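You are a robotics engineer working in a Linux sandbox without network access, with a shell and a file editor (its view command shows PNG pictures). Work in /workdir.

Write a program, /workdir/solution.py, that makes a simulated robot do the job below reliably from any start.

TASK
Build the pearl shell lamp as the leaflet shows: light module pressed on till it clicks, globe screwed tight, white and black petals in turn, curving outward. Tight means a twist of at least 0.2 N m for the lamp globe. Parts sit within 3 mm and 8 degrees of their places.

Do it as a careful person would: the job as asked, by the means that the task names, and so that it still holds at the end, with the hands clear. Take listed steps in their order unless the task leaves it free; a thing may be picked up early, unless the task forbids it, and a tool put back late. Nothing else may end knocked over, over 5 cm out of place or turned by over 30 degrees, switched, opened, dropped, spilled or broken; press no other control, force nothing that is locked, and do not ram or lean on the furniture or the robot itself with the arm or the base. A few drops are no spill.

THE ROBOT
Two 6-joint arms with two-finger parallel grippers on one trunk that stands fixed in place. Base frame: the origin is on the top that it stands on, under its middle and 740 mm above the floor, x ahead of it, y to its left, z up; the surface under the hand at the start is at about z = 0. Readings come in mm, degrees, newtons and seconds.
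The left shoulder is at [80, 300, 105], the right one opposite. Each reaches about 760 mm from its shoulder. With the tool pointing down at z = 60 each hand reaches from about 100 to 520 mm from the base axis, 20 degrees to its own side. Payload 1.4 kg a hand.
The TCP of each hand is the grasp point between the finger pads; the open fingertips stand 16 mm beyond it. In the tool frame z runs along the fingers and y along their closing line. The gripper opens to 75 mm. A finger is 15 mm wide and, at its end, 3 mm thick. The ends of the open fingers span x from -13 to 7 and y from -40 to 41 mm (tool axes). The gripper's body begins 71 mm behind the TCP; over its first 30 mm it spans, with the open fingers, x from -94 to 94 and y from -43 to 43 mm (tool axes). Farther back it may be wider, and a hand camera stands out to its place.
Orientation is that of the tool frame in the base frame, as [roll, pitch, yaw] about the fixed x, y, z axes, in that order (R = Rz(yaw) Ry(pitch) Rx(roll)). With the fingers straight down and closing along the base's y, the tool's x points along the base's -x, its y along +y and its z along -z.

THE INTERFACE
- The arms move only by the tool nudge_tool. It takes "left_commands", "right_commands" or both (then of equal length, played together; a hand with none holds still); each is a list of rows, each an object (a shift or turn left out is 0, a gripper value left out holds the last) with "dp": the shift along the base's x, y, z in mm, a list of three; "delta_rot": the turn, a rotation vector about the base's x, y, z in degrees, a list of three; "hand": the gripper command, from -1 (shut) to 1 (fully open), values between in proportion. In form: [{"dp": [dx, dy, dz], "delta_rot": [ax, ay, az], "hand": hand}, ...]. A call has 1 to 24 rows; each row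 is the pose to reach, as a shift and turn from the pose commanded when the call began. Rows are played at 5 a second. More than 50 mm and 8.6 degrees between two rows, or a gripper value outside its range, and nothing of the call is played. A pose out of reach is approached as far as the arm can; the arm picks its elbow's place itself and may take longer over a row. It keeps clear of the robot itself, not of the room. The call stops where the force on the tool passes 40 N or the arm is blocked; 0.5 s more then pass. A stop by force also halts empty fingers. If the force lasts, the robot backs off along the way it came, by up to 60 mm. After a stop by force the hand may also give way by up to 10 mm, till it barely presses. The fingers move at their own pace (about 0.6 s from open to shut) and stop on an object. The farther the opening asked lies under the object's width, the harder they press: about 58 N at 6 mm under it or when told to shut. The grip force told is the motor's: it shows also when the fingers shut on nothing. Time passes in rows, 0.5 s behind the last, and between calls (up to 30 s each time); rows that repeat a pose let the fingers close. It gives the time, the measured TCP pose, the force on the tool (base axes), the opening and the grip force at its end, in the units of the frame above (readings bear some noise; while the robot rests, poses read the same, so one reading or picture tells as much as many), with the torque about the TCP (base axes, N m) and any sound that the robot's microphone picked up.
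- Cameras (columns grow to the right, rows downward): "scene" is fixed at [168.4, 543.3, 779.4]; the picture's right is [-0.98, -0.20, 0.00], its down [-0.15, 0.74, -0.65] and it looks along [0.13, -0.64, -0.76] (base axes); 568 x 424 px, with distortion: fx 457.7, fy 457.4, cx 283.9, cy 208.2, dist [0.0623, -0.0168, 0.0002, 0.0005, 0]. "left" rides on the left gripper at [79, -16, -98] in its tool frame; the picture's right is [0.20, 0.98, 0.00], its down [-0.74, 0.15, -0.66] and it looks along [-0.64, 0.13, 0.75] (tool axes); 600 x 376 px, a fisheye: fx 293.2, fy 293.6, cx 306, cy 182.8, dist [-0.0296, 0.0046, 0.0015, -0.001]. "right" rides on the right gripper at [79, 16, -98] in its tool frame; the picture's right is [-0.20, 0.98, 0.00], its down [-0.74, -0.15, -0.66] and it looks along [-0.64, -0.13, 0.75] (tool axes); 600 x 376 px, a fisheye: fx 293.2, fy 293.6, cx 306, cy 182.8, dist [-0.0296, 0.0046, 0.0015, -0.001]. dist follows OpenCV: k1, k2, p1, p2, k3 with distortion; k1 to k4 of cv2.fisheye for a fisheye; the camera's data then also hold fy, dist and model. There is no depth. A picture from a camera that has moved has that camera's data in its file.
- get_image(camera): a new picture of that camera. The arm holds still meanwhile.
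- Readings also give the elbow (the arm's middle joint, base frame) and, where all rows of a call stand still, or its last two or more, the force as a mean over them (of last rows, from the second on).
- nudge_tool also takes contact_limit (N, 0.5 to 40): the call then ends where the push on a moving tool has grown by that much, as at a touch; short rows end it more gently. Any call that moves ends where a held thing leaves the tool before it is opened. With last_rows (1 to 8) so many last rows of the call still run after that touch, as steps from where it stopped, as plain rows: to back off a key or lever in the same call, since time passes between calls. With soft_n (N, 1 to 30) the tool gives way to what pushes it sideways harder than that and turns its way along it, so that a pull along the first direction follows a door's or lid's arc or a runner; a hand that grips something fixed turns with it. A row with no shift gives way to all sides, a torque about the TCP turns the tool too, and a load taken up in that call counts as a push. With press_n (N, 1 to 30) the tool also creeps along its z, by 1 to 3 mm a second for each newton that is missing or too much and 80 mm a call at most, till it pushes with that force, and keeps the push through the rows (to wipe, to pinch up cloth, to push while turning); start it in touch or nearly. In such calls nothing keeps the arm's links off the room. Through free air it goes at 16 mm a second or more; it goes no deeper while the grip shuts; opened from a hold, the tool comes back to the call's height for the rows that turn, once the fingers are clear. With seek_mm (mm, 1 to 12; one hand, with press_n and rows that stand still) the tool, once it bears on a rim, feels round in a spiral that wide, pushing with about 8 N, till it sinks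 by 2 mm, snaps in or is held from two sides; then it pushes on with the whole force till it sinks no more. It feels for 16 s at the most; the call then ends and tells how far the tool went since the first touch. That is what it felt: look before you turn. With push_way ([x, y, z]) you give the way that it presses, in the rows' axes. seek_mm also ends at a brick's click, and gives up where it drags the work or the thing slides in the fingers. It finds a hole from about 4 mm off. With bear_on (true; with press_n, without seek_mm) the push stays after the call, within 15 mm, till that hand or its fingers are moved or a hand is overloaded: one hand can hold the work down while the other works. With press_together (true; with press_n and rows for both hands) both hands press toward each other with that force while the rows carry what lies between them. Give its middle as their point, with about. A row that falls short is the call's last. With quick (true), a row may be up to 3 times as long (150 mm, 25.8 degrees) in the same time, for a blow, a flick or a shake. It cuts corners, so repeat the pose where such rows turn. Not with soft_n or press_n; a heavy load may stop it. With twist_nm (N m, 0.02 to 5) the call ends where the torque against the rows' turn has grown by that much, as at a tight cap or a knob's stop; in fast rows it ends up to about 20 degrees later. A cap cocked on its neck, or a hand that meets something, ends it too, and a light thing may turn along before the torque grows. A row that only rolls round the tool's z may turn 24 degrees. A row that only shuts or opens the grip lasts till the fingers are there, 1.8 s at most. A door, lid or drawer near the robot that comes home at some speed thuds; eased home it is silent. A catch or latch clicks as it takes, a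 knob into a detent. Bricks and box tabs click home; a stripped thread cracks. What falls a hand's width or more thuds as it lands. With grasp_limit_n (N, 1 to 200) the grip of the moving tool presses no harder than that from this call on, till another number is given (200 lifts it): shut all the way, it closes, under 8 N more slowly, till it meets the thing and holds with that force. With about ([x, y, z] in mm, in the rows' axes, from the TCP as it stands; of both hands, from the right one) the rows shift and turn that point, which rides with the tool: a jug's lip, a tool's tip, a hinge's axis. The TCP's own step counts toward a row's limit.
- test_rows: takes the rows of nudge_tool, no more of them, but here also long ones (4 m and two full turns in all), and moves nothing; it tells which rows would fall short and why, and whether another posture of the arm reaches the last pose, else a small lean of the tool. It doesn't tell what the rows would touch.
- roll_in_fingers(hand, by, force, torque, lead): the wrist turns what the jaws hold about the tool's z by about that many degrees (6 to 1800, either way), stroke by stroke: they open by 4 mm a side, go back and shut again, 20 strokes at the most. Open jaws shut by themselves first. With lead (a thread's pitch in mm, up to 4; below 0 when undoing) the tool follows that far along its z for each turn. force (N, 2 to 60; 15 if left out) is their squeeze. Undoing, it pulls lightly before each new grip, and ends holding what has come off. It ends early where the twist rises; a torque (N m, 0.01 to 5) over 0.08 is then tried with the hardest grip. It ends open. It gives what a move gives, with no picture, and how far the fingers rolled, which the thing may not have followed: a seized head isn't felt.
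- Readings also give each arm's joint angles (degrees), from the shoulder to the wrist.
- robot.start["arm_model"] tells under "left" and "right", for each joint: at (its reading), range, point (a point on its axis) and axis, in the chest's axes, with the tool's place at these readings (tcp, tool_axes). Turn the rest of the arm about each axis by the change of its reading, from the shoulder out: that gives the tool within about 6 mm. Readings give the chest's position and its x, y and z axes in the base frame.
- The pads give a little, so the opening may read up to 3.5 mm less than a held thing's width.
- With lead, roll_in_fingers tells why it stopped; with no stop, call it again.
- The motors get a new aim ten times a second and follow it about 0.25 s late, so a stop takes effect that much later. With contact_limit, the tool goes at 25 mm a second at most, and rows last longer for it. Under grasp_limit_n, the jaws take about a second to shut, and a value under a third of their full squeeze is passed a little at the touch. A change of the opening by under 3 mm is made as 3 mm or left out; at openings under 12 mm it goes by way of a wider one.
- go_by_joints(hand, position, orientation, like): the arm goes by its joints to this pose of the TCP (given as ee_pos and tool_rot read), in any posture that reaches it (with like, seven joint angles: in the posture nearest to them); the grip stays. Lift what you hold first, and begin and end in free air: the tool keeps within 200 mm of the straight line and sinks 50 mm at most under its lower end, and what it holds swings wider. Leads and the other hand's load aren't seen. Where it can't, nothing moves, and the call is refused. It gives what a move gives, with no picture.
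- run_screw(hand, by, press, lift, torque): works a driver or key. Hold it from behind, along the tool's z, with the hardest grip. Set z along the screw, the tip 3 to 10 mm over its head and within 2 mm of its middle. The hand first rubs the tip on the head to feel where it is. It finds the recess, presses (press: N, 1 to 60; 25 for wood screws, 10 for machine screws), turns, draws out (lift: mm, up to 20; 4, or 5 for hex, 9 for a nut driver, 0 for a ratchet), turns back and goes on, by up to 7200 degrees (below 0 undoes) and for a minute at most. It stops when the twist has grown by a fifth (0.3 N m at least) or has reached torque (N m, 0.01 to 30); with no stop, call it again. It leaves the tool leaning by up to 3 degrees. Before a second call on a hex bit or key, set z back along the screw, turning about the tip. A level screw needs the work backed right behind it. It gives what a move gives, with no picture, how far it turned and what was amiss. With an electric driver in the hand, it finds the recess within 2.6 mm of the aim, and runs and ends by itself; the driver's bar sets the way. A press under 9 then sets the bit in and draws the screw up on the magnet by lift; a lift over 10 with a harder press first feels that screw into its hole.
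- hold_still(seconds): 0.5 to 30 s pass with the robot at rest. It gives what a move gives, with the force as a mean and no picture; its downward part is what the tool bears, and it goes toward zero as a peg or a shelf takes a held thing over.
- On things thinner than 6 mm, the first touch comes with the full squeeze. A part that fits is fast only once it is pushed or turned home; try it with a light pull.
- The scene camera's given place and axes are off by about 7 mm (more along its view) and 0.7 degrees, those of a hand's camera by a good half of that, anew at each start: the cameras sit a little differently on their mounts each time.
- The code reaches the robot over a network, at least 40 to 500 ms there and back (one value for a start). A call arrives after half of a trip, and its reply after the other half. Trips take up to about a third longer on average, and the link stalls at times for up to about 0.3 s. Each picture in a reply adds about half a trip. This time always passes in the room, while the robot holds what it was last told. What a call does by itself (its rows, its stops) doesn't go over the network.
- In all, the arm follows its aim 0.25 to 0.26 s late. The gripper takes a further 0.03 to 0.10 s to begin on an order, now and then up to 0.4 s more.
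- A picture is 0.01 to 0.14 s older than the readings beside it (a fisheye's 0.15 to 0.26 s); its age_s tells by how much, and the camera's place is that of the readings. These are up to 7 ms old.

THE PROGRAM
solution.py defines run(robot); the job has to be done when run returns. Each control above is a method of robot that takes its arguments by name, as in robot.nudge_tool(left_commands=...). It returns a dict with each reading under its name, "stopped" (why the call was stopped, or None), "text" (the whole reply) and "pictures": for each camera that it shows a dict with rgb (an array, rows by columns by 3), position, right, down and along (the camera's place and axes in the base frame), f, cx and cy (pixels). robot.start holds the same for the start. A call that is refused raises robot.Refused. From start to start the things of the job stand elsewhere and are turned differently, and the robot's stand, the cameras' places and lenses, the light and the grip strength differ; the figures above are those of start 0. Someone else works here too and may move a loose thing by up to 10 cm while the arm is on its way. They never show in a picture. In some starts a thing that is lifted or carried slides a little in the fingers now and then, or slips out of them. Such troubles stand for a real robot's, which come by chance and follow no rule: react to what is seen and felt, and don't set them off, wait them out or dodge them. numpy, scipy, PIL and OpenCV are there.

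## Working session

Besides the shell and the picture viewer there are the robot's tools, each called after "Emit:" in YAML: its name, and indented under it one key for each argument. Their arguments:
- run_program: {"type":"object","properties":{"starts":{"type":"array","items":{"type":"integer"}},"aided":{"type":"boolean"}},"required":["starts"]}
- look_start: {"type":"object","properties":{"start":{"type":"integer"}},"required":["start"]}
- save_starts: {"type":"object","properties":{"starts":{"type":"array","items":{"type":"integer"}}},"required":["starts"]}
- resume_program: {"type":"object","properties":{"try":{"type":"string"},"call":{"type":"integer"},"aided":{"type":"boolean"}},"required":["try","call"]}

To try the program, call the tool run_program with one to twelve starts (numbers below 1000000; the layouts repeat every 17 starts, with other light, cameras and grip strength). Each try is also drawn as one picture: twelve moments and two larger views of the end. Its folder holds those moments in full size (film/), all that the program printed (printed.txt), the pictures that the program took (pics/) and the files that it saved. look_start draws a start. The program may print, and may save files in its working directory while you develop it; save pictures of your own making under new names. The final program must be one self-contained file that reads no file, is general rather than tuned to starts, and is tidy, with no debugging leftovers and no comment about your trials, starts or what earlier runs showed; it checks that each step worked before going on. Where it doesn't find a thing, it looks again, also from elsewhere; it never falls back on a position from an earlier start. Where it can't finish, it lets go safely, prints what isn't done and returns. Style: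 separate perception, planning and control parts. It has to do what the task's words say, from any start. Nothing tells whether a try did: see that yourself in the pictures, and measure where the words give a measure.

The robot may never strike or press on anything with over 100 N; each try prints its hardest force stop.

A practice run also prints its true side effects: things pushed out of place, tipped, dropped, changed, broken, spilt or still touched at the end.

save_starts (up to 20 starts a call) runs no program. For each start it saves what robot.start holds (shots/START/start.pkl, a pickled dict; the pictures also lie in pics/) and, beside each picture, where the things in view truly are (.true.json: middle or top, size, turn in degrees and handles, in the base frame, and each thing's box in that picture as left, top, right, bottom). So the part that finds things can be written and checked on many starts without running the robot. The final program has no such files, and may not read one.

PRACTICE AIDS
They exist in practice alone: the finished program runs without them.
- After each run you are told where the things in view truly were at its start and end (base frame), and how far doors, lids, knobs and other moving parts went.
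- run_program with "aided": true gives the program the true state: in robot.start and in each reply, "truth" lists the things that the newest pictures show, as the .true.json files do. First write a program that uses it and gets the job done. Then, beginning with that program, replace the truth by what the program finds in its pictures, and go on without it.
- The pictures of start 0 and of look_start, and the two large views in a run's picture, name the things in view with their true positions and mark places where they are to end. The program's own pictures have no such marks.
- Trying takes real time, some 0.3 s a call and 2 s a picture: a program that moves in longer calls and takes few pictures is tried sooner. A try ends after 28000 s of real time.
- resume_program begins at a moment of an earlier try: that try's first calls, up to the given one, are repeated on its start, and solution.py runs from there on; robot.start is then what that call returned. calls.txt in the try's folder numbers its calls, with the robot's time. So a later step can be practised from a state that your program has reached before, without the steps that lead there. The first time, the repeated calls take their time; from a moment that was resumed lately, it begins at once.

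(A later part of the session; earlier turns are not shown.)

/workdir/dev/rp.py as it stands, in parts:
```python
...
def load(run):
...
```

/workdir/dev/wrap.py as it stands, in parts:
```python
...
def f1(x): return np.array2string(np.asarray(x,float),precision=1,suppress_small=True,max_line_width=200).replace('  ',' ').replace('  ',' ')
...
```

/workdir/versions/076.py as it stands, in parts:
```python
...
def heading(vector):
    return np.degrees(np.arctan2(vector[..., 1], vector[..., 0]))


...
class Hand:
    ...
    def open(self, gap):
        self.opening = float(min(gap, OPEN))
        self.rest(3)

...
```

Emit:
run_program:
  starts: [512,524,525,526,527,528,529,530,531,532,533,534]
  aided: false

```text
start 512: the program ran to its end; ended at 1329 s after 759 calls; force stops 0; side effects: none; picture: runs/077_start512/film.png
truly, at the start (base frame, mm): lamp base middle [170.0, -78.0, 31.0], turned 109.0 degrees; lamp battery middle [288.0, 86.0, 20.0], turned -152.0 degrees; white shell petal middle [157.0, 103.0, 10.0], turned -142.0 degrees; white shell petal middle [420.0, 133.0, 15.0], turned -103.0 degrees; white shell petal middle [431.0, 244.0, 10.0], turned -157.0 degrees; black shell petal middle [363.0, -466.0, 16.0], turned 180.0 degrees; black shell petal middle [213.0, -324.0, 10.0], turned 155.0 degrees; black shell petal middle [482.0, -205.0, 10.0], turned 71.0 degrees; light module middle [411.0, -174.0, 12.0], turned 37.0 degrees; lamp globe middle [341.0, -69.0, 29.0], turned 88.0 degrees; leaflet middle [597.0, 82.0, 133.0], turned -86.0 degrees; polished half shell middle [670.0, -450.0, 6.0], turned -90.0 degrees; polished half shell middle [610.0, -600.0, 6.0], turned -20.0 degrees
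truly, at the end (base frame, mm): lamp base middle [177.0, -76.0, 31.0], turned 97.0 degrees; white shell petal middle [171.0, -1.0, 74.0], turned 7.0 degrees; white shell petal middle [246.0, -106.0, 74.0], turned -113.0 degrees; white shell petal middle [117.0, -122.0, 74.0], turned 127.0 degrees; black shell petal middle [108.0, -47.0, 74.0], turned 67.0 degrees; black shell petal middle [237.0, -31.0, 74.0], turned -53.0 degrees; black shell petal middle [187.0, -151.0, 74.0], turned -173.0 degrees; lamp globe middle [177.0, -76.0, 83.0], turned 88.0 degrees
The lamp is built.

start 524: the program ran to its end; ended at 1668 s after 810 calls; force stops 0; side effects: none; picture: runs/077_start524/film.png
truly, at the start (base frame, mm): lamp base middle [377.0, -178.0, 31.0], turned 82.0 degrees; lamp battery middle [212.0, 132.0, 20.0], turned 53.0 degrees; white shell petal middle [219.0, -105.0, 10.0], turned 29.0 degrees; white shell petal middle [133.0, -64.0, 10.0], turned -13.0 degrees; white shell petal middle [422.0, 20.0, 10.0], turned 174.0 degrees; black shell petal middle [309.0, -513.0, 10.0], turned 29.0 degrees; black shell petal middle [417.0, -481.0, 10.0], turned 151.0 degrees; black shell petal middle [202.0, -332.0, 10.0], turned -76.0 degrees; light module middle [249.0, 45.0, 12.0], turned 29.0 degrees; lamp globe middle [185.0, -214.0, 29.0], turned 43.0 degrees; leaflet middle [618.0, 63.0, 133.0], turned -83.0 degrees; polished half shell middle [670.0, -550.0, 6.0], turned -90.0 degrees
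truly, at the end (base frame, mm): lamp base middle [377.0, -178.0, 31.0], turned 82.0 degrees; white shell petal middle [318.0, -131.0, 74.0], turned 52.0 degrees; white shell petal middle [447.0, -150.0, 74.0], turned -68.0 degrees; white shell petal middle [366.0, -253.0, 74.0], turned 172.0 degrees; black shell petal middle [436.0, -225.0, 74.0], turned -128.0 degrees; black shell petal middle [388.0, -104.0, 74.0], turned -8.0 degrees; black shell petal middle [307.0, -206.0, 74.0], turned 112.0 degrees; lamp globe middle [377.0, -178.0, 83.0], turned 119.0 degrees
Trying again: the white petal has swung in the fingers.
Trying again: the black petal has not gone in well.
Trying again: the right arm stopped: stopped in row 4 (right hand): the held thing left the tool; the commanded pose is now the measured one.
The lamp is built.

start 525: the program ran to its end; ended at 1689 s after 1015 calls; force stops 0; side effects: none; picture: runs/077_start525/film.png
truly, at the start (base frame, mm): lamp base middle [328.0, -21.0, 31.0], turned -74.0 degrees; lamp battery middle [201.0, 203.0, 20.0], turned -63.0 degrees; white shell petal middle [394.0, 201.0, 10.0], turned -18.0 degrees; white shell petal middle [244.0, 135.0, 15.0], turned 81.0 degrees; white shell petal middle [144.0, 60.0, 10.0], turned 154.0 degrees; black shell petal middle [377.0, -399.0, 10.0], turned -145.0 degrees; black shell petal middle [76.0, -157.0, 10.0], turned 75.0 degrees; black shell petal middle [188.0, -248.0, 10.0], turned -161.0 degrees; light module middle [309.0, 129.0, 12.0], turned -8.0 degrees; lamp globe middle [497.0, -184.0, 29.0], turned 79.0 degrees; leaflet middle [588.0, 151.0, 133.0], turned -95.0 degrees; polished half shell middle [620.0, -400.0, 6.0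], turned -90.0 degrees; polished half shell middle [560.0, -550.0, 6.0], turned -20.0 degrees
truly, at the end (base frame, mm): lamp base middle [328.0, -21.0, 31.0], turned -74.0 degrees; white shell petal middle [276.0, -75.0, 74.0], turned 136.0 degrees; white shell petal middle [308.0, 52.0, 74.0], turned 16.0 degrees; white shell petal middle [401.0, -39.0, 74.0], turned -104.0 degrees; black shell petal middle [381.0, 33.0, 74.0], turned -44.0 degrees; black shell petal middle [255.0, -3.0, 74.0], turned 76.0 degrees; black shell petal middle [349.0, -93.0, 74.0], turned -164.0 degrees; lamp globe middle [328.0, -21.0, 83.0], turned -133.0 degrees; polished half shell middle [560.0, -550.0, 6.0], turned -20.0 degrees
Trying again: the black petal has not gone in well.
Trying again: the left arm stopped: out of reach, approached as far as the arm can: row 4 (row 4: the arm would meet the robot's body.
Trying again: the left arm stopped: out of reach, approached as far as the arm can: row 6 (row 6: the arm would meet the robot's body.
Trying again: the black petal has not gone in well.
Trying again: the black petal has not gone in well.
The lamp is built.

start 526: the program ran to its end; ended at 1606 s after 926 calls; force stops 0; side effects: none; picture: runs/077_start526/film.png
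truly, at the start (base frame, mm): lamp base middle [192.0, 44.0, 31.0], turned 164.0 degrees; lamp battery middle [254.0, 515.0, 20.0], turned -19.0 degrees; white shell petal middle [437.0, 450.0, 10.0], turned -56.0 degrees; white shell petal middle [214.0, 403.0, 10.0], turned -32.0 degrees; white shell petal middle [452.0, 113.0, 10.0], turned -23.0 degrees; black shell petal middle [364.0, -124.0, 17.0], turned 75.0 degrees; black shell petal middle [352.0, 27.0, 16.0], turned -4.0 degrees; black shell petal middle [246.0, -150.0, 10.0], turned 8.0 degrees; light module middle [120.0, -99.0, 12.0], turned -3.0 degrees; lamp globe middle [207.0, 251.0, 29.0], turned -17.0 degrees; leaflet middle [606.0, 373.0, 133.0], turned -90.0 degrees; polished half shell middle [610.0, -400.0, 6.0], turned -20.0 degrees; polished half shell middle [670.0, -250.0, 6.0], turned -90.0 degrees
truly, at the end (base frame, mm): lamp base middle [192.0, 44.0, 31.0], turned 164.0 degrees; white shell petal middle [138.0, -8.0, 74.0], turned 134.0 degrees; white shell petal middle [264.0, 23.0, 74.0], turned -106.0 degrees; white shell petal middle [174.0, 117.0, 74.0], turned 14.0 degrees; black shell petal middle [246.0, 96.0, 74.0], turned -46.0 degrees; black shell petal middle [210.0, -29.0, 74.0], turned -166.0 degrees; black shell petal middle [120.0, 65.0, 74.0], turned 74.0 degrees; lamp globe middle [192.0, 44.0, 83.0], turned 141.0 degrees
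Trying again: the white petal has not gone in well.
Trying again: the right arm stopped: out of reach, approached as far as the arm can: row 6 (row 6: the arm would meet the other arm.
Trying again: the right arm stopped: out of reach, approached as far as the arm can: row 2 (row 2: the arm would meet the other arm.
Trying again: the right arm stopped: out of reach, approached as far as the arm can: row 3 (row 3: the arm would meet the other arm.
Trying again: the right arm stopped: out of reach, approached as far as the arm can: row 2 (row 2: the arm would meet the other arm.
The lamp is built.

start 527: the program ran to its end; ended at 1684 s after 1001 calls; force stops 0; side effects: none; picture: runs/077_start527/film.png
truly, at the start (base frame, mm): lamp base middle [367.0, -104.0, 31.0], turned 72.0 degrees; lamp battery middle [443.0, 154.0, 20.0], turned 60.0 degrees; white shell petal middle [363.0, 251.0, 10.0], turned -106.0 degrees; white shell petal middle [109.0, -126.0, 10.0], turned -64.0 degrees; white shell petal middle [218.0, -172.0, 10.0], turned 132.0 degrees; black shell petal middle [319.0, -391.0, 10.0], turned -175.0 degrees; black shell petal middle [340.0, -273.0, 16.0], turned 16.0 degrees; black shell petal middle [311.0, -527.0, 2.0], turned -172.0 degrees; light module middle [174.0, -485.0, 12.0], turned 45.0 degrees; lamp globe middle [180.0, -343.0, 29.0], turned 123.0 degrees; leaflet middle [657.0, -65.0, 133.0], turned -95.0 degrees; polished half shell middle [670.0, -550.0, 6.0], turned -90.0 degrees
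truly, at the end (base frame, mm): lamp base middle [367.0, -103.0, 31.0], turned 71.0 degrees; white shell petal middle [417.0, -160.0, 74.0], turned -139.0 degrees; white shell petal middle [391.0, -32.0, 74.0], turned -19.0 degrees; white shell petal middle [294.0, -119.0, 74.0], turned 101.0 degrees; black shell petal middle [343.0, -175.0, 74.0], turned 161.0 degrees; black shell petal middle [441.0, -89.0, 74.0], turned -79.0 degrees; black shell petal middle [318.0, -47.0, 74.0], turned 41.0 degrees; lamp globe middle [367.0, -103.0, 83.0], turned -157.0 degrees
Trying again: the left arm stopped: stopped in row 6 (left hand): the held thing left the tool; the commanded pose is now the measured one.
Trying again: the right arm stopped: stopped in row 8 (right hand): the held thing left the tool; the commanded pose is now the measured one.
Trying again: the white petal has not gone in well.
Trying again: the right arm stopped: out of reach, approached as far as the arm can: row 1 (row 1: the arm would meet the other arm.
Trying again: the right hand has missed the black petal.
The lamp is built.

start 528: the program ran to its end; ended at 1458 s after 765 calls; force stops 0; side effects: none; picture: runs/077_start528/film.png
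truly, at the start (base frame, mm): lamp base middle [391.0, 34.0, 31.0], turned 66.0 degrees; lamp battery middle [220.0, 117.0, 20.0], turned 58.0 degrees; white shell petal middle [269.0, 226.0, 10.0], turned 16.0 degrees; white shell petal middle [462.0, 335.0, 10.0], turned -58.0 degrees; white shell petal middle [501.0, 446.0, 10.0], turned 68.0 degrees; black shell petal middle [468.0, -419.0, 10.0], turned 88.0 degrees; black shell petal middle [284.0, -151.0, 10.0], turned 49.0 degrees; black shell petal middle [166.0, -182.0, 10.0], turned -102.0 degrees; light module middle [510.0, -221.0, 12.0], turned -123.0 degrees; lamp globe middle [105.0, 77.0, 29.0], turned -58.0 degrees; polished half shell middle [670.0, -350.0, 6.0], turned -90.0 degrees; leaflet middle [644.0, 93.0, 133.0], turned -85.0 degrees; polished half shell middle [610.0, -500.0, 6.0], turned -20.0 degrees
truly, at the end (base frame, mm): lamp base middle [391.0, 35.0, 31.0], turned 66.0 degrees; white shell petal middle [422.0, 103.0, 74.0], turned -24.0 degrees; white shell petal middle [435.0, -27.0, 74.0], turned -144.0 degrees; white shell petal middle [316.0, 27.0, 74.0], turned 96.0 degrees; black shell petal middle [466.0, 42.0, 74.0], turned -84.0 degrees; black shell petal middle [360.0, -34.0, 74.0], turned 156.0 degrees; black shell petal middle [347.0, 96.0, 74.0], turned 36.0 degrees; lamp globe middle [391.0, 35.0, 83.0], turned -128.0 degrees
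Trying again: the right arm stopped: out of reach, approached as far as the arm can: row 11 (row 11: the arm can't take that pose from this posture.
The lamp is built.

start 529: the program ran to its end; ended at 1650 s after 765 calls; force stops 0; side effects: none; picture: runs/077_start529/film.png
truly, at the start (base frame, mm): lamp base middle [170.0, -78.0, 31.0], turned 109.0 degrees; lamp battery middle [288.0, 86.0, 20.0], turned -152.0 degrees; white shell petal middle [157.0, 103.0, 10.0], turned -142.0 degrees; white shell petal middle [420.0, 133.0, 15.0], turned -103.0 degrees; white shell petal middle [431.0, 244.0, 10.0], turned -157.0 degrees; black shell petal middle [363.0, -466.0, 16.0], turned 180.0 degrees; black shell petal middle [213.0, -324.0, 10.0], turned 155.0 degrees; black shell petal middle [482.0, -205.0, 10.0], turned 71.0 degrees; light module middle [411.0, -174.0, 12.0], turned 37.0 degrees; lamp globe middle [341.0, -69.0, 29.0], turned 88.0 degrees; leaflet middle [597.0, 82.0, 133.0], turned -86.0 degrees; polished half shell middle [670.0, -450.0, 6.0], turned -90.0 degrees; polished half shell middle [610.0, -600.0, 6.0], turned -20.0 degrees
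truly, at the end (base frame, mm): lamp base middle [172.0, -78.0, 31.0], turned 97.0 degrees; white shell petal middle [165.0, -3.0, 74.0], turned 7.0 degrees; white shell petal middle [111.0, -123.0, 74.0], turned 127.0 degrees; white shell petal middle [241.0, -108.0, 74.0], turned -113.0 degrees; black shell petal middle [103.0, -48.0, 74.0], turned 67.0 degrees; black shell petal middle [232.0, -33.0, 74.0], turned -53.0 degrees; black shell petal middle [181.0, -153.0, 74.0], turned -173.0 degrees; lamp globe middle [172.0, -78.0, 83.0], turned 157.0 degrees
The lamp is built.

start 530: the program ran to its end; ended at 1473 s after 758 calls; force stops 0; side effects: none; picture: runs/077_start530/film.png
truly, at the start (base frame, mm): lamp base middle [376.0, -18.0, 31.0], turned 4.0 degrees; lamp battery middle [275.0, 309.0, 20.0], turned -56.0 degrees; white shell petal middle [173.0, 113.0, 10.0], turned 23.0 degrees; white shell petal middle [325.0, 158.0, 10.0], turned 136.0 degrees; white shell petal middle [448.0, 161.0, 10.0], turned -171.0 degrees; black shell petal middle [547.0, -194.0, 10.0], turned -87.0 degrees; black shell petal middle [208.0, -101.0, 10.0], turned -85.0 degrees; black shell petal middle [93.0, -99.0, 10.0], turned 96.0 degrees; light module middle [565.0, -113.0, 12.0], turned -103.0 degrees; lamp globe middle [241.0, -251.0, 29.0], turned -159.0 degrees; leaflet middle [634.0, 198.0, 133.0], turned -83.0 degrees; polished half shell middle [670.0, -350.0, 6.0], turned -90.0 degrees; polished half shell middle [610.0, -500.0, 6.0], turned -20.0 degrees
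truly, at the end (base frame, mm): lamp base middle [376.0, -18.0, 31.0], turned 4.0 degrees; white shell petal middle [409.0, 49.0, 74.0], turned -26.0 degrees; white shell petal middle [418.0, -81.0, 74.0], turned -146.0 degrees; white shell petal middle [301.0, -24.0, 74.0], turned 94.0 degrees; black shell petal middle [451.0, -13.0, 74.0], turned -86.0 degrees; black shell petal middle [343.0, -86.0, 74.0], turned 154.0 degrees; black shell petal middle [334.0, 44.0, 74.0], turned 34.0 degrees; lamp globe middle [376.0, -18.0, 83.0], turned -175.0 degrees
Trying again: the right arm stopped: out of reach, approached as far as the arm can: row 5 (row 5: the arm would meet the robot's body.
Trying again: the left arm stopped: out of reach, approached as far as the arm can: row 3 (row 3: the arm would meet the other arm.
Trying again: no free way for the right arm.
The lamp is built.

start 531: the program ran to its end; ended at 1710 s after 1016 calls; force stops 0; side effects: none; picture: runs/077_start531/film.png
truly, at the start (base frame, mm): lamp base middle [219.0, 35.0, 31.0], turned -147.0 degrees; lamp battery middle [149.0, -132.0, 20.0], turned -44.0 degrees; white shell petal middle [410.0, 43.0, 10.0], turned -35.0 degrees; white shell petal middle [449.0, 167.0, 10.0], turned 162.0 degrees; white shell petal middle [246.0, 231.0, 10.0], turned -136.0 degrees; black shell petal middle [169.0, -312.0, 10.0], turned 80.0 degrees; black shell petal middle [501.0, -415.0, 10.0], turned 6.0 degrees; black shell petal middle [414.0, -318.0, 16.0], turned -97.0 degrees; light module middle [427.0, -249.0, 12.0], turned -85.0 degrees; lamp globe middle [416.0, -69.0, 29.0], turned 8.0 degrees; leaflet middle [616.0, -19.0, 133.0], turned -89.0 degrees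; polished half shell middle [670.0, -500.0, 6.0], turned -90.0 degrees; polished half shell middle [610.0, -650.0, 6.0], turned -20.0 degrees
truly, at the end (base frame, mm): lamp base middle [219.0, 35.0, 31.0], turned -147.0 degrees; white shell petal middle [216.0, 110.0, 74.0], turned 3.0 degrees; white shell petal middle [156.0, -6.0, 74.0], turned 123.0 degrees; white shell petal middle [286.0, 1.0, 74.0], turned -117.0 degrees; black shell petal middle [223.0, -40.0, 74.0], turned -177.0 degrees; black shell petal middle [152.0, 69.0, 74.0], turned 63.0 degrees; black shell petal middle [283.0, 76.0, 74.0], turned -57.0 degrees; lamp globe middle [219.0, 35.0, 83.0], turned -163.0 degrees
Trying again: the white petal has not gone in well.
Trying again: the left arm stopped: out of reach, approached as far as the arm can: row 8 (row 8: the arm would meet the other arm.
Trying again: the left arm stopped: out of reach, approached as far as the arm can: row 4 (row 4: the arm would meet the other arm.
Trying again: the left arm stopped: out of reach, approached as far as the arm can: row 4 (row 4: the arm would meet the other arm.
Trying again: the black petal has not gone in well.
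Trying again: the right arm stopped: out of reach, approached as far as the arm can: row 7 (row 7: the arm would meet the other arm.
Trying again: the right arm stopped: out of reach, approached as far as the arm can: row 2 (row 2: the arm would meet the other arm.
Trying again: the right arm stopped: out of reach, approached as far as the arm can: row 1 (row 1: the arm would meet the robot's body.
The lamp is built.

start 532: the program ran to its end; ended at 1640 s after 1046 calls; force stops 0; side effects: none; picture: runs/077_start532/film.png
truly, at the start (base frame, mm): lamp base middle [395.0, 28.0, 31.0], turned 164.0 degrees; lamp battery middle [205.0, -175.0, 20.0], turned 8.0 degrees; white shell petal middle [110.0, 117.0, 10.0], turned 10.0 degrees; white shell petal middle [449.0, 348.0, 10.0], turned 13.0 degrees; white shell petal middle [267.0, 262.0, 10.0], turned -133.0 degrees; black shell petal middle [115.0, -77.0, 10.0], turned -102.0 degrees; black shell petal middle [216.0, -21.0, 10.0], turned -32.0 degrees; black shell petal middle [494.0, -252.0, 10.0], turned 79.0 degrees; light module middle [139.0, 56.0, 12.0], turned 95.0 degrees; lamp globe middle [318.0, -346.0, 29.0], turned -73.0 degrees; polished half shell middle [670.0, -350.0, 6.0], turned -90.0 degrees; leaflet middle [664.0, 128.0, 133.0], turned -90.0 degrees; polished half shell middle [610.0, -500.0, 6.0], turned -20.0 degrees
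truly, at the end (base frame, mm): lamp base middle [395.0, 28.0, 31.0], turned 164.0 degrees; white shell petal middle [377.0, 101.0, 74.0], turned 14.0 degrees; white shell petal middle [341.0, -24.0, 74.0], turned 134.0 degrees; white shell petal middle [468.0, 7.0, 74.0], turned -106.0 degrees; black shell petal middle [414.0, -45.0, 74.0], turned -166.0 degrees; black shell petal middle [450.0, 80.0, 74.0], turned -46.0 degrees; black shell petal middle [323.0, 48.0, 74.0], turned 74.0 degrees; lamp globe middle [395.0, 28.0, 83.0], turned -161.0 degrees
Trying again: the right arm stopped: out of reach, approached as far as the arm can: row 4 (row 4: the arm would meet the robot's body.
Trying again: the right arm stopped: out of reach, approached as far as the arm can: row 4 (row 4: the arm would meet the robot's body.
Trying again: the right arm stopped: out of reach, approached as far as the arm can: row 3 (row 3: the arm would meet the robot's body.
Trying again: the right arm stopped: out of reach, approached as far as the arm can: row 1 (row 1: the arm would meet the other arm.
Trying again: the black petal has not gone in well.
Trying again: the black petal has not gone in well.
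Trying again: the black petal has not gone in well.
Trying again: the black petal has not gone in well.
The lamp is built.

start 533: the program ran to its end; ended at 1576 s after 902 calls; force stops 0; side effects: none; picture: runs/077_start533/film.png
truly, at the start (base frame, mm): lamp base middle [417.0, 17.0, 31.0], turned -11.0 degrees; lamp battery middle [496.0, 235.0, 20.0], turned -177.0 degrees; white shell petal middle [272.0, 51.0, 10.0], turned 145.0 degrees; white shell petal middle [280.0, 396.0, 10.0], turned 78.0 degrees; white shell petal middle [115.0, -17.0, 10.0], turned -120.0 degrees; black shell petal middle [351.0, -267.0, 16.0], turned 96.0 degrees; black shell petal middle [313.0, -446.0, 10.0], turned 14.0 degrees; black shell petal middle [296.0, -278.0, 10.0], turned -48.0 degrees; light module middle [72.0, -132.0, 12.0], turned 130.0 degrees; lamp globe middle [231.0, -76.0, 29.0], turned 98.0 degrees; leaflet middle [650.0, 80.0, 133.0], turned -95.0 degrees; polished half shell middle [670.0, -450.0, 6.0], turned -90.0 degrees; polished half shell middle [610.0, -600.0, 6.0], turned -20.0 degrees
truly, at the end (base frame, mm): lamp base middle [417.0, 17.0, 31.0], turned -11.0 degrees; white shell petal middle [491.0, 2.0, 74.0], turned -101.0 degrees; white shell petal middle [368.0, -40.0, 74.0], turned 139.0 degrees; white shell petal middle [393.0, 88.0, 74.0], turned 19.0 degrees; black shell petal middle [467.0, 74.0, 74.0], turned -41.0 degrees; black shell petal middle [343.0, 31.0, 74.0], turned 79.0 degrees; black shell petal middle [442.0, -54.0, 74.0], turned -161.0 degrees; lamp globe middle [417.0, 17.0, 83.0], turned -139.0 degrees
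Trying again: the left arm stopped: stopped in row 4 (left hand): the held thing left the tool; the commanded pose is now the measured one.
Trying again: the right arm stopped: stopped in row 6 (right hand): the held thing left the tool; the commanded pose is now the measured one.
The lamp is built.

start 534: the program ran to its end; ended at 1497 s after 712 calls; force stops 0; side effects: none; picture: runs/077_start534/film.png
truly, at the start (base frame, mm): lamp base middle [160.0, 23.0, 31.0], turned -81.0 degrees; lamp battery middle [504.0, -32.0, 20.0], turned 177.0 degrees; white shell petal middle [466.0, 162.0, 10.0], turned 104.0 degrees; white shell petal middle [462.0, 302.0, 10.0], turned 4.0 degrees; white shell petal middle [337.0, -2.0, 10.0], turned 28.0 degrees; black shell petal middle [322.0, -127.0, 10.0], turned -170.0 degrees; black shell petal middle [433.0, -186.0, 10.0], turned -121.0 degrees; black shell petal middle [515.0, -443.0, 10.0], turned 92.0 degrees; light module middle [321.0, 120.0, 12.0], turned -67.0 degrees; lamp globe middle [479.0, 51.0, 29.0], turned 112.0 degrees; leaflet middle [658.0, 116.0, 133.0], turned -86.0 degrees; polished half shell middle [670.0, -400.0, 6.0], turned -90.0 degrees; polished half shell middle [610.0, -550.0, 6.0], turned -20.0 degrees
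truly, at the end (base frame, mm): lamp base middle [160.0, 23.0, 31.0], turned -81.0 degrees; white shell petal middle [230.0, -5.0, 74.0], turned -111.0 degrees; white shell petal middle [102.0, -24.0, 74.0], turned 129.0 degrees; white shell petal middle [148.0, 97.0, 74.0], turned 9.0 degrees; black shell petal middle [172.0, -51.0, 74.0], turned -171.0 degrees; black shell petal middle [219.0, 71.0, 74.0], turned -51.0 degrees; black shell petal middle [90.0, 50.0, 74.0], turned 69.0 degrees; lamp globe middle [160.0, 23.0, 83.0], turned -165.0 degrees
The lamp is built.
```

```bash
cd /workdir; ls runs/077_start512/film | head -3; cat > dev/pl.py <<'E'
import pickle,glob,sys,numpy as np
from wrap import *
rows=[]
for f in sorted(sum((glob.glob(f'/workdir/runs/{p}*/log.pkl') for p in sys.argv[1:]),[])):
    L=pickle.load(open(f,'rb'))['log']; last={}
    for x in L:
        if x[1]!='get_image': continue
        T=x[3]['truth']; b=[t for t in T if t['name']=='lamp base']
        if not b: continue
        b=b[0]; ky=[k for k in b if 'turn' in k or 'yaw' in k][0]
        for t in T:
            if 'petal' in t['name'] and 72<t['centre'][2]<78:
                d=np.array(t['centre'][:2])-b['centre'][:2]; a=heading(np.r_[d,0])-b[ky]; k=round(a/60)
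                if abs(norm(d)-75)<5: last[k%6]=(np.radians(a-60*k)*norm(d),norm(d),t['centre'][2],t['tilt'],f[14:26],x[0])
    rows+=list(last.values())
A=np.array([r[:4] for r in rows]); print(len(A),'tan',np.percentile(abs(A[:,0]),[50,80,90,95,99,100]).round(1),'r',np.percentile(A[:,1],[0,5,50,95,100]).round(1),'z',np.unique(A[:,2],return_counts=True),'tilt',np.unique(A[:,3],return_counts=True))
for r in rows:
    if abs(r[0])>1.7 or r[3]>1: print(f1(r[:4]),r[4:])
print(t)
E
dev/py pl.py 062 063 064 | head -40 | cut -c1-400
```

```text
00_0s.png
01_34s.png
02_107s.png
185 tan [0.4 0.8 1.  1.3 2.1 2.7] r [72.5 74.7 75.2 75.9 76.4] z (array([74., 75.]), array([182,   3])) tilt (array([3., 4., 5.]), array([  1, 180,   4]))
[ 0.1 75.1 74. 4. ] ('062_start412', 867)
[ 0.1 75.2 74. 4. ] ('062_start412', 867)
[ 0.1 75.1 74. 4. ] ('062_start412', 867)
[ 1.1 75.2 74. 4. ] ('062_start412', 867)
[ 0.1 75.1 74. 4. ] ('062_start412', 867)
[ 0.1 75.2 74. 4. ] ('062_start412', 867)
[-0.3 75. 74. 4. ] ('062_start413', 756)
[-0.1 75. 74. 4. ] ('062_start413', 756)
[-0.2 75.2 74. 4. ] ('062_start413', 756)
[ 0.6 74.7 74. 4. ] ('062_start413', 756)
[-0.2 75.2 74. 4. ] ('062_start413', 756)
[-0.1 75. 74. 4. ] ('062_start413', 756)
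[ 0.4 75.2 74. 4. ] ('062_start414', 796)
[-0.4 74.9 74. 4. ] ('062_start414', 796)
[ 0.4 75.3 74. 4. ] ('062_start414', 796)
[ 0.4 75.2 74. 4. ] ('062_start414', 796)
[ 0.4 75.3 74. 4. ] ('062_start414', 796)
[ 0.5 75.3 74. 4. ] ('062_start414', 796)
[-0.8 75.6 74. 4. ] ('062_start415', 936)
[-1.3 75.5 74. 5. ] ('062_start415', 936)
[-2. 72.5 75. 3. ] ('062_start415', 602)
[-0.7 74.8 74. 4. ] ('062_start416', 1185)
[ 0.8 75.3 74. 4. ] ('062_start416', 1185)
[-0.1 75. 74. 4. ] ('062_start416', 1185)
[ 0. 74.7 74. 4. ] ('062_start416', 1185)
[ 0.1 76. 74. 4. ] ('062_start416', 1185)
[ 0.8 74.7 74. 4. ] ('062_start416', 1185)
[-0.4 75.7 74. 4. ] ('062_start417', 1207)
[-1.2 75.1 74. 5. ] ('062_start417', 1207)
[-1.2 75.1 74. 4. ] ('062_start417', 1207)
[ 0.1 74.9 74. 4. ] ('062_start417', 1207)
[-0.2 75.2 74. 4. ] ('062_start417', 1207)
[-0.8 75.4 74. 4. ] ('062_start418', 843)
[-0.6 74.7 74. 4. ] ('062_start418', 843)
[-0.6 75.7 74. 4. ] ('062_start418', 843)
[ 0.2 75.2 74. 4. ] ('062_start418', 843)
[ 0.1 75. 74. 4. ] ('062_start418', 843)
[-0.9 75.7 74. 4. ] ('062_start418', 843)
[-0.2 75. 74. 4. ] ('062_start419', 730)
```

```bash
cd /workdir; cmp solution.py versions/076.py && cmp solution.py runs/077_start534/solution.py && echo same; grep -nE "open\(['\"]|pickle|truth|/workdir|imwrite|imread|np\.load|TODO|start [0-9]|print\(" solution.py; sed -n 1,32p solution.py; python3 -m pyflakes solution.py 2>&1 | head -5
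```

```text
same
2781:            print(f"Trying again: {fault}.")
2795:        print("Not done: " + ", ".join(name for name, _ in left) if left else "The lamp is built.")
"""Builds the pearl shell lamp: battery, light module, globe, white petals, black petals.

Lengths are in mm and angles in degrees. A pose is a 4 x 4 matrix in the base frame.
The file has five parts: geometry, perception, planning, control and the job itself.
"""
import heapq
import itertools
import re
from collections import Counter
from contextlib import suppress
from dataclasses import dataclass, field, replace
from functools import cached_property, lru_cache, partial

import cv2
import numpy as np
from numpy.linalg import inv, norm
from scipy.linalg import block_diag
from scipy.ndimage import binary_fill_holes
from scipy.optimize import least_squares, linear_sum_assignment
from scipy.spatial import cKDTree
from scipy.spatial.distance import cdist
from scipy.spatial.transform import Rotation

# ======================================================================================
# GEOMETRY: poses, the arms' kinematics and the shapes of the things
# ======================================================================================

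UP = np.array([0.0, 0.0, 1.0])
SIDES = {"left": 1.0, "right": -1.0}


def shift(x=0.0, y=0.0, z=0.0):
python3.13: No module named pyflakes
```

View /workdir/runs/077_start533/film.png

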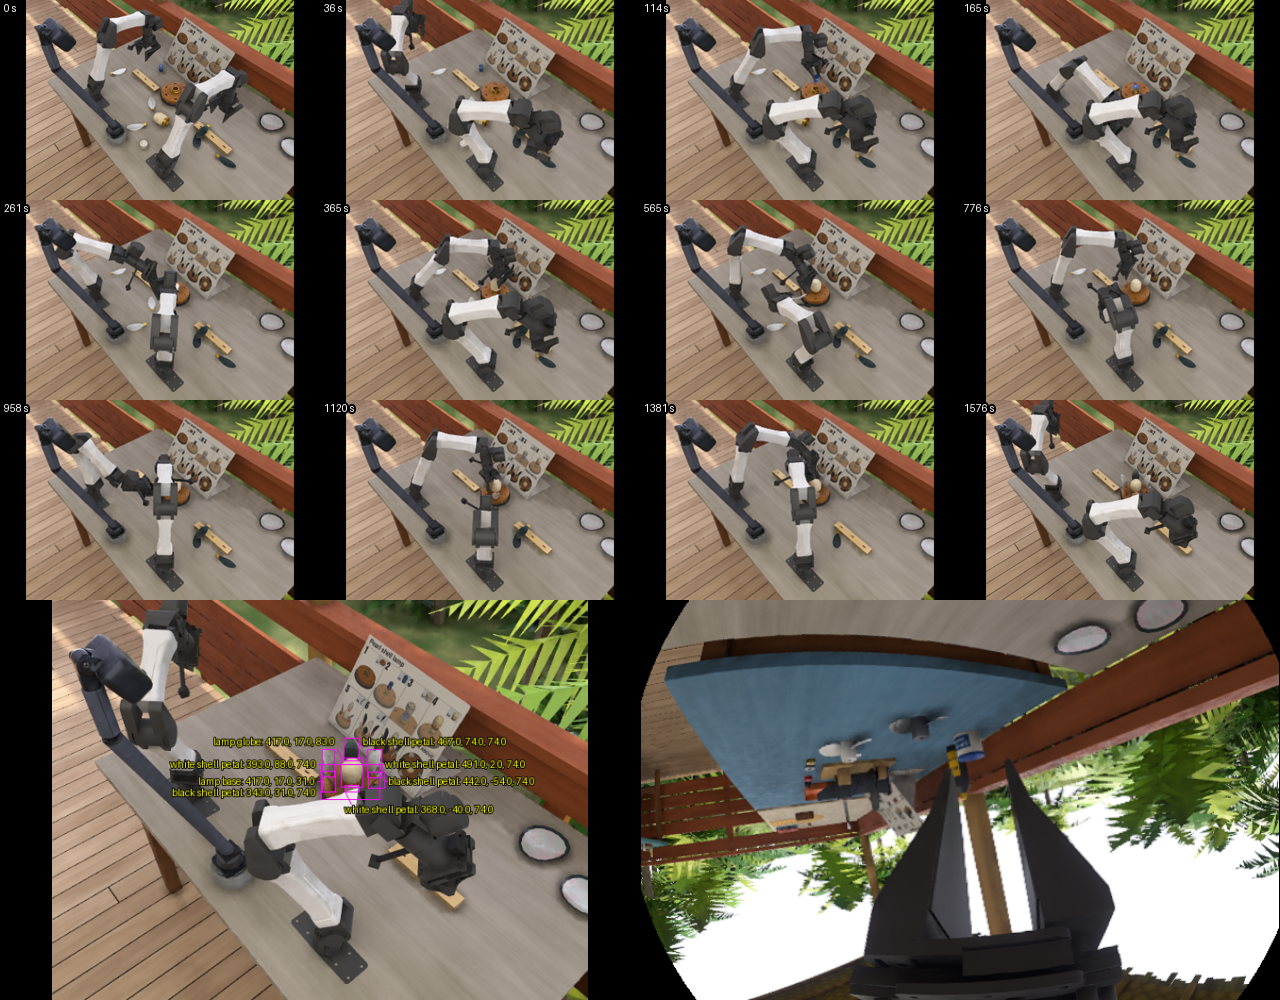

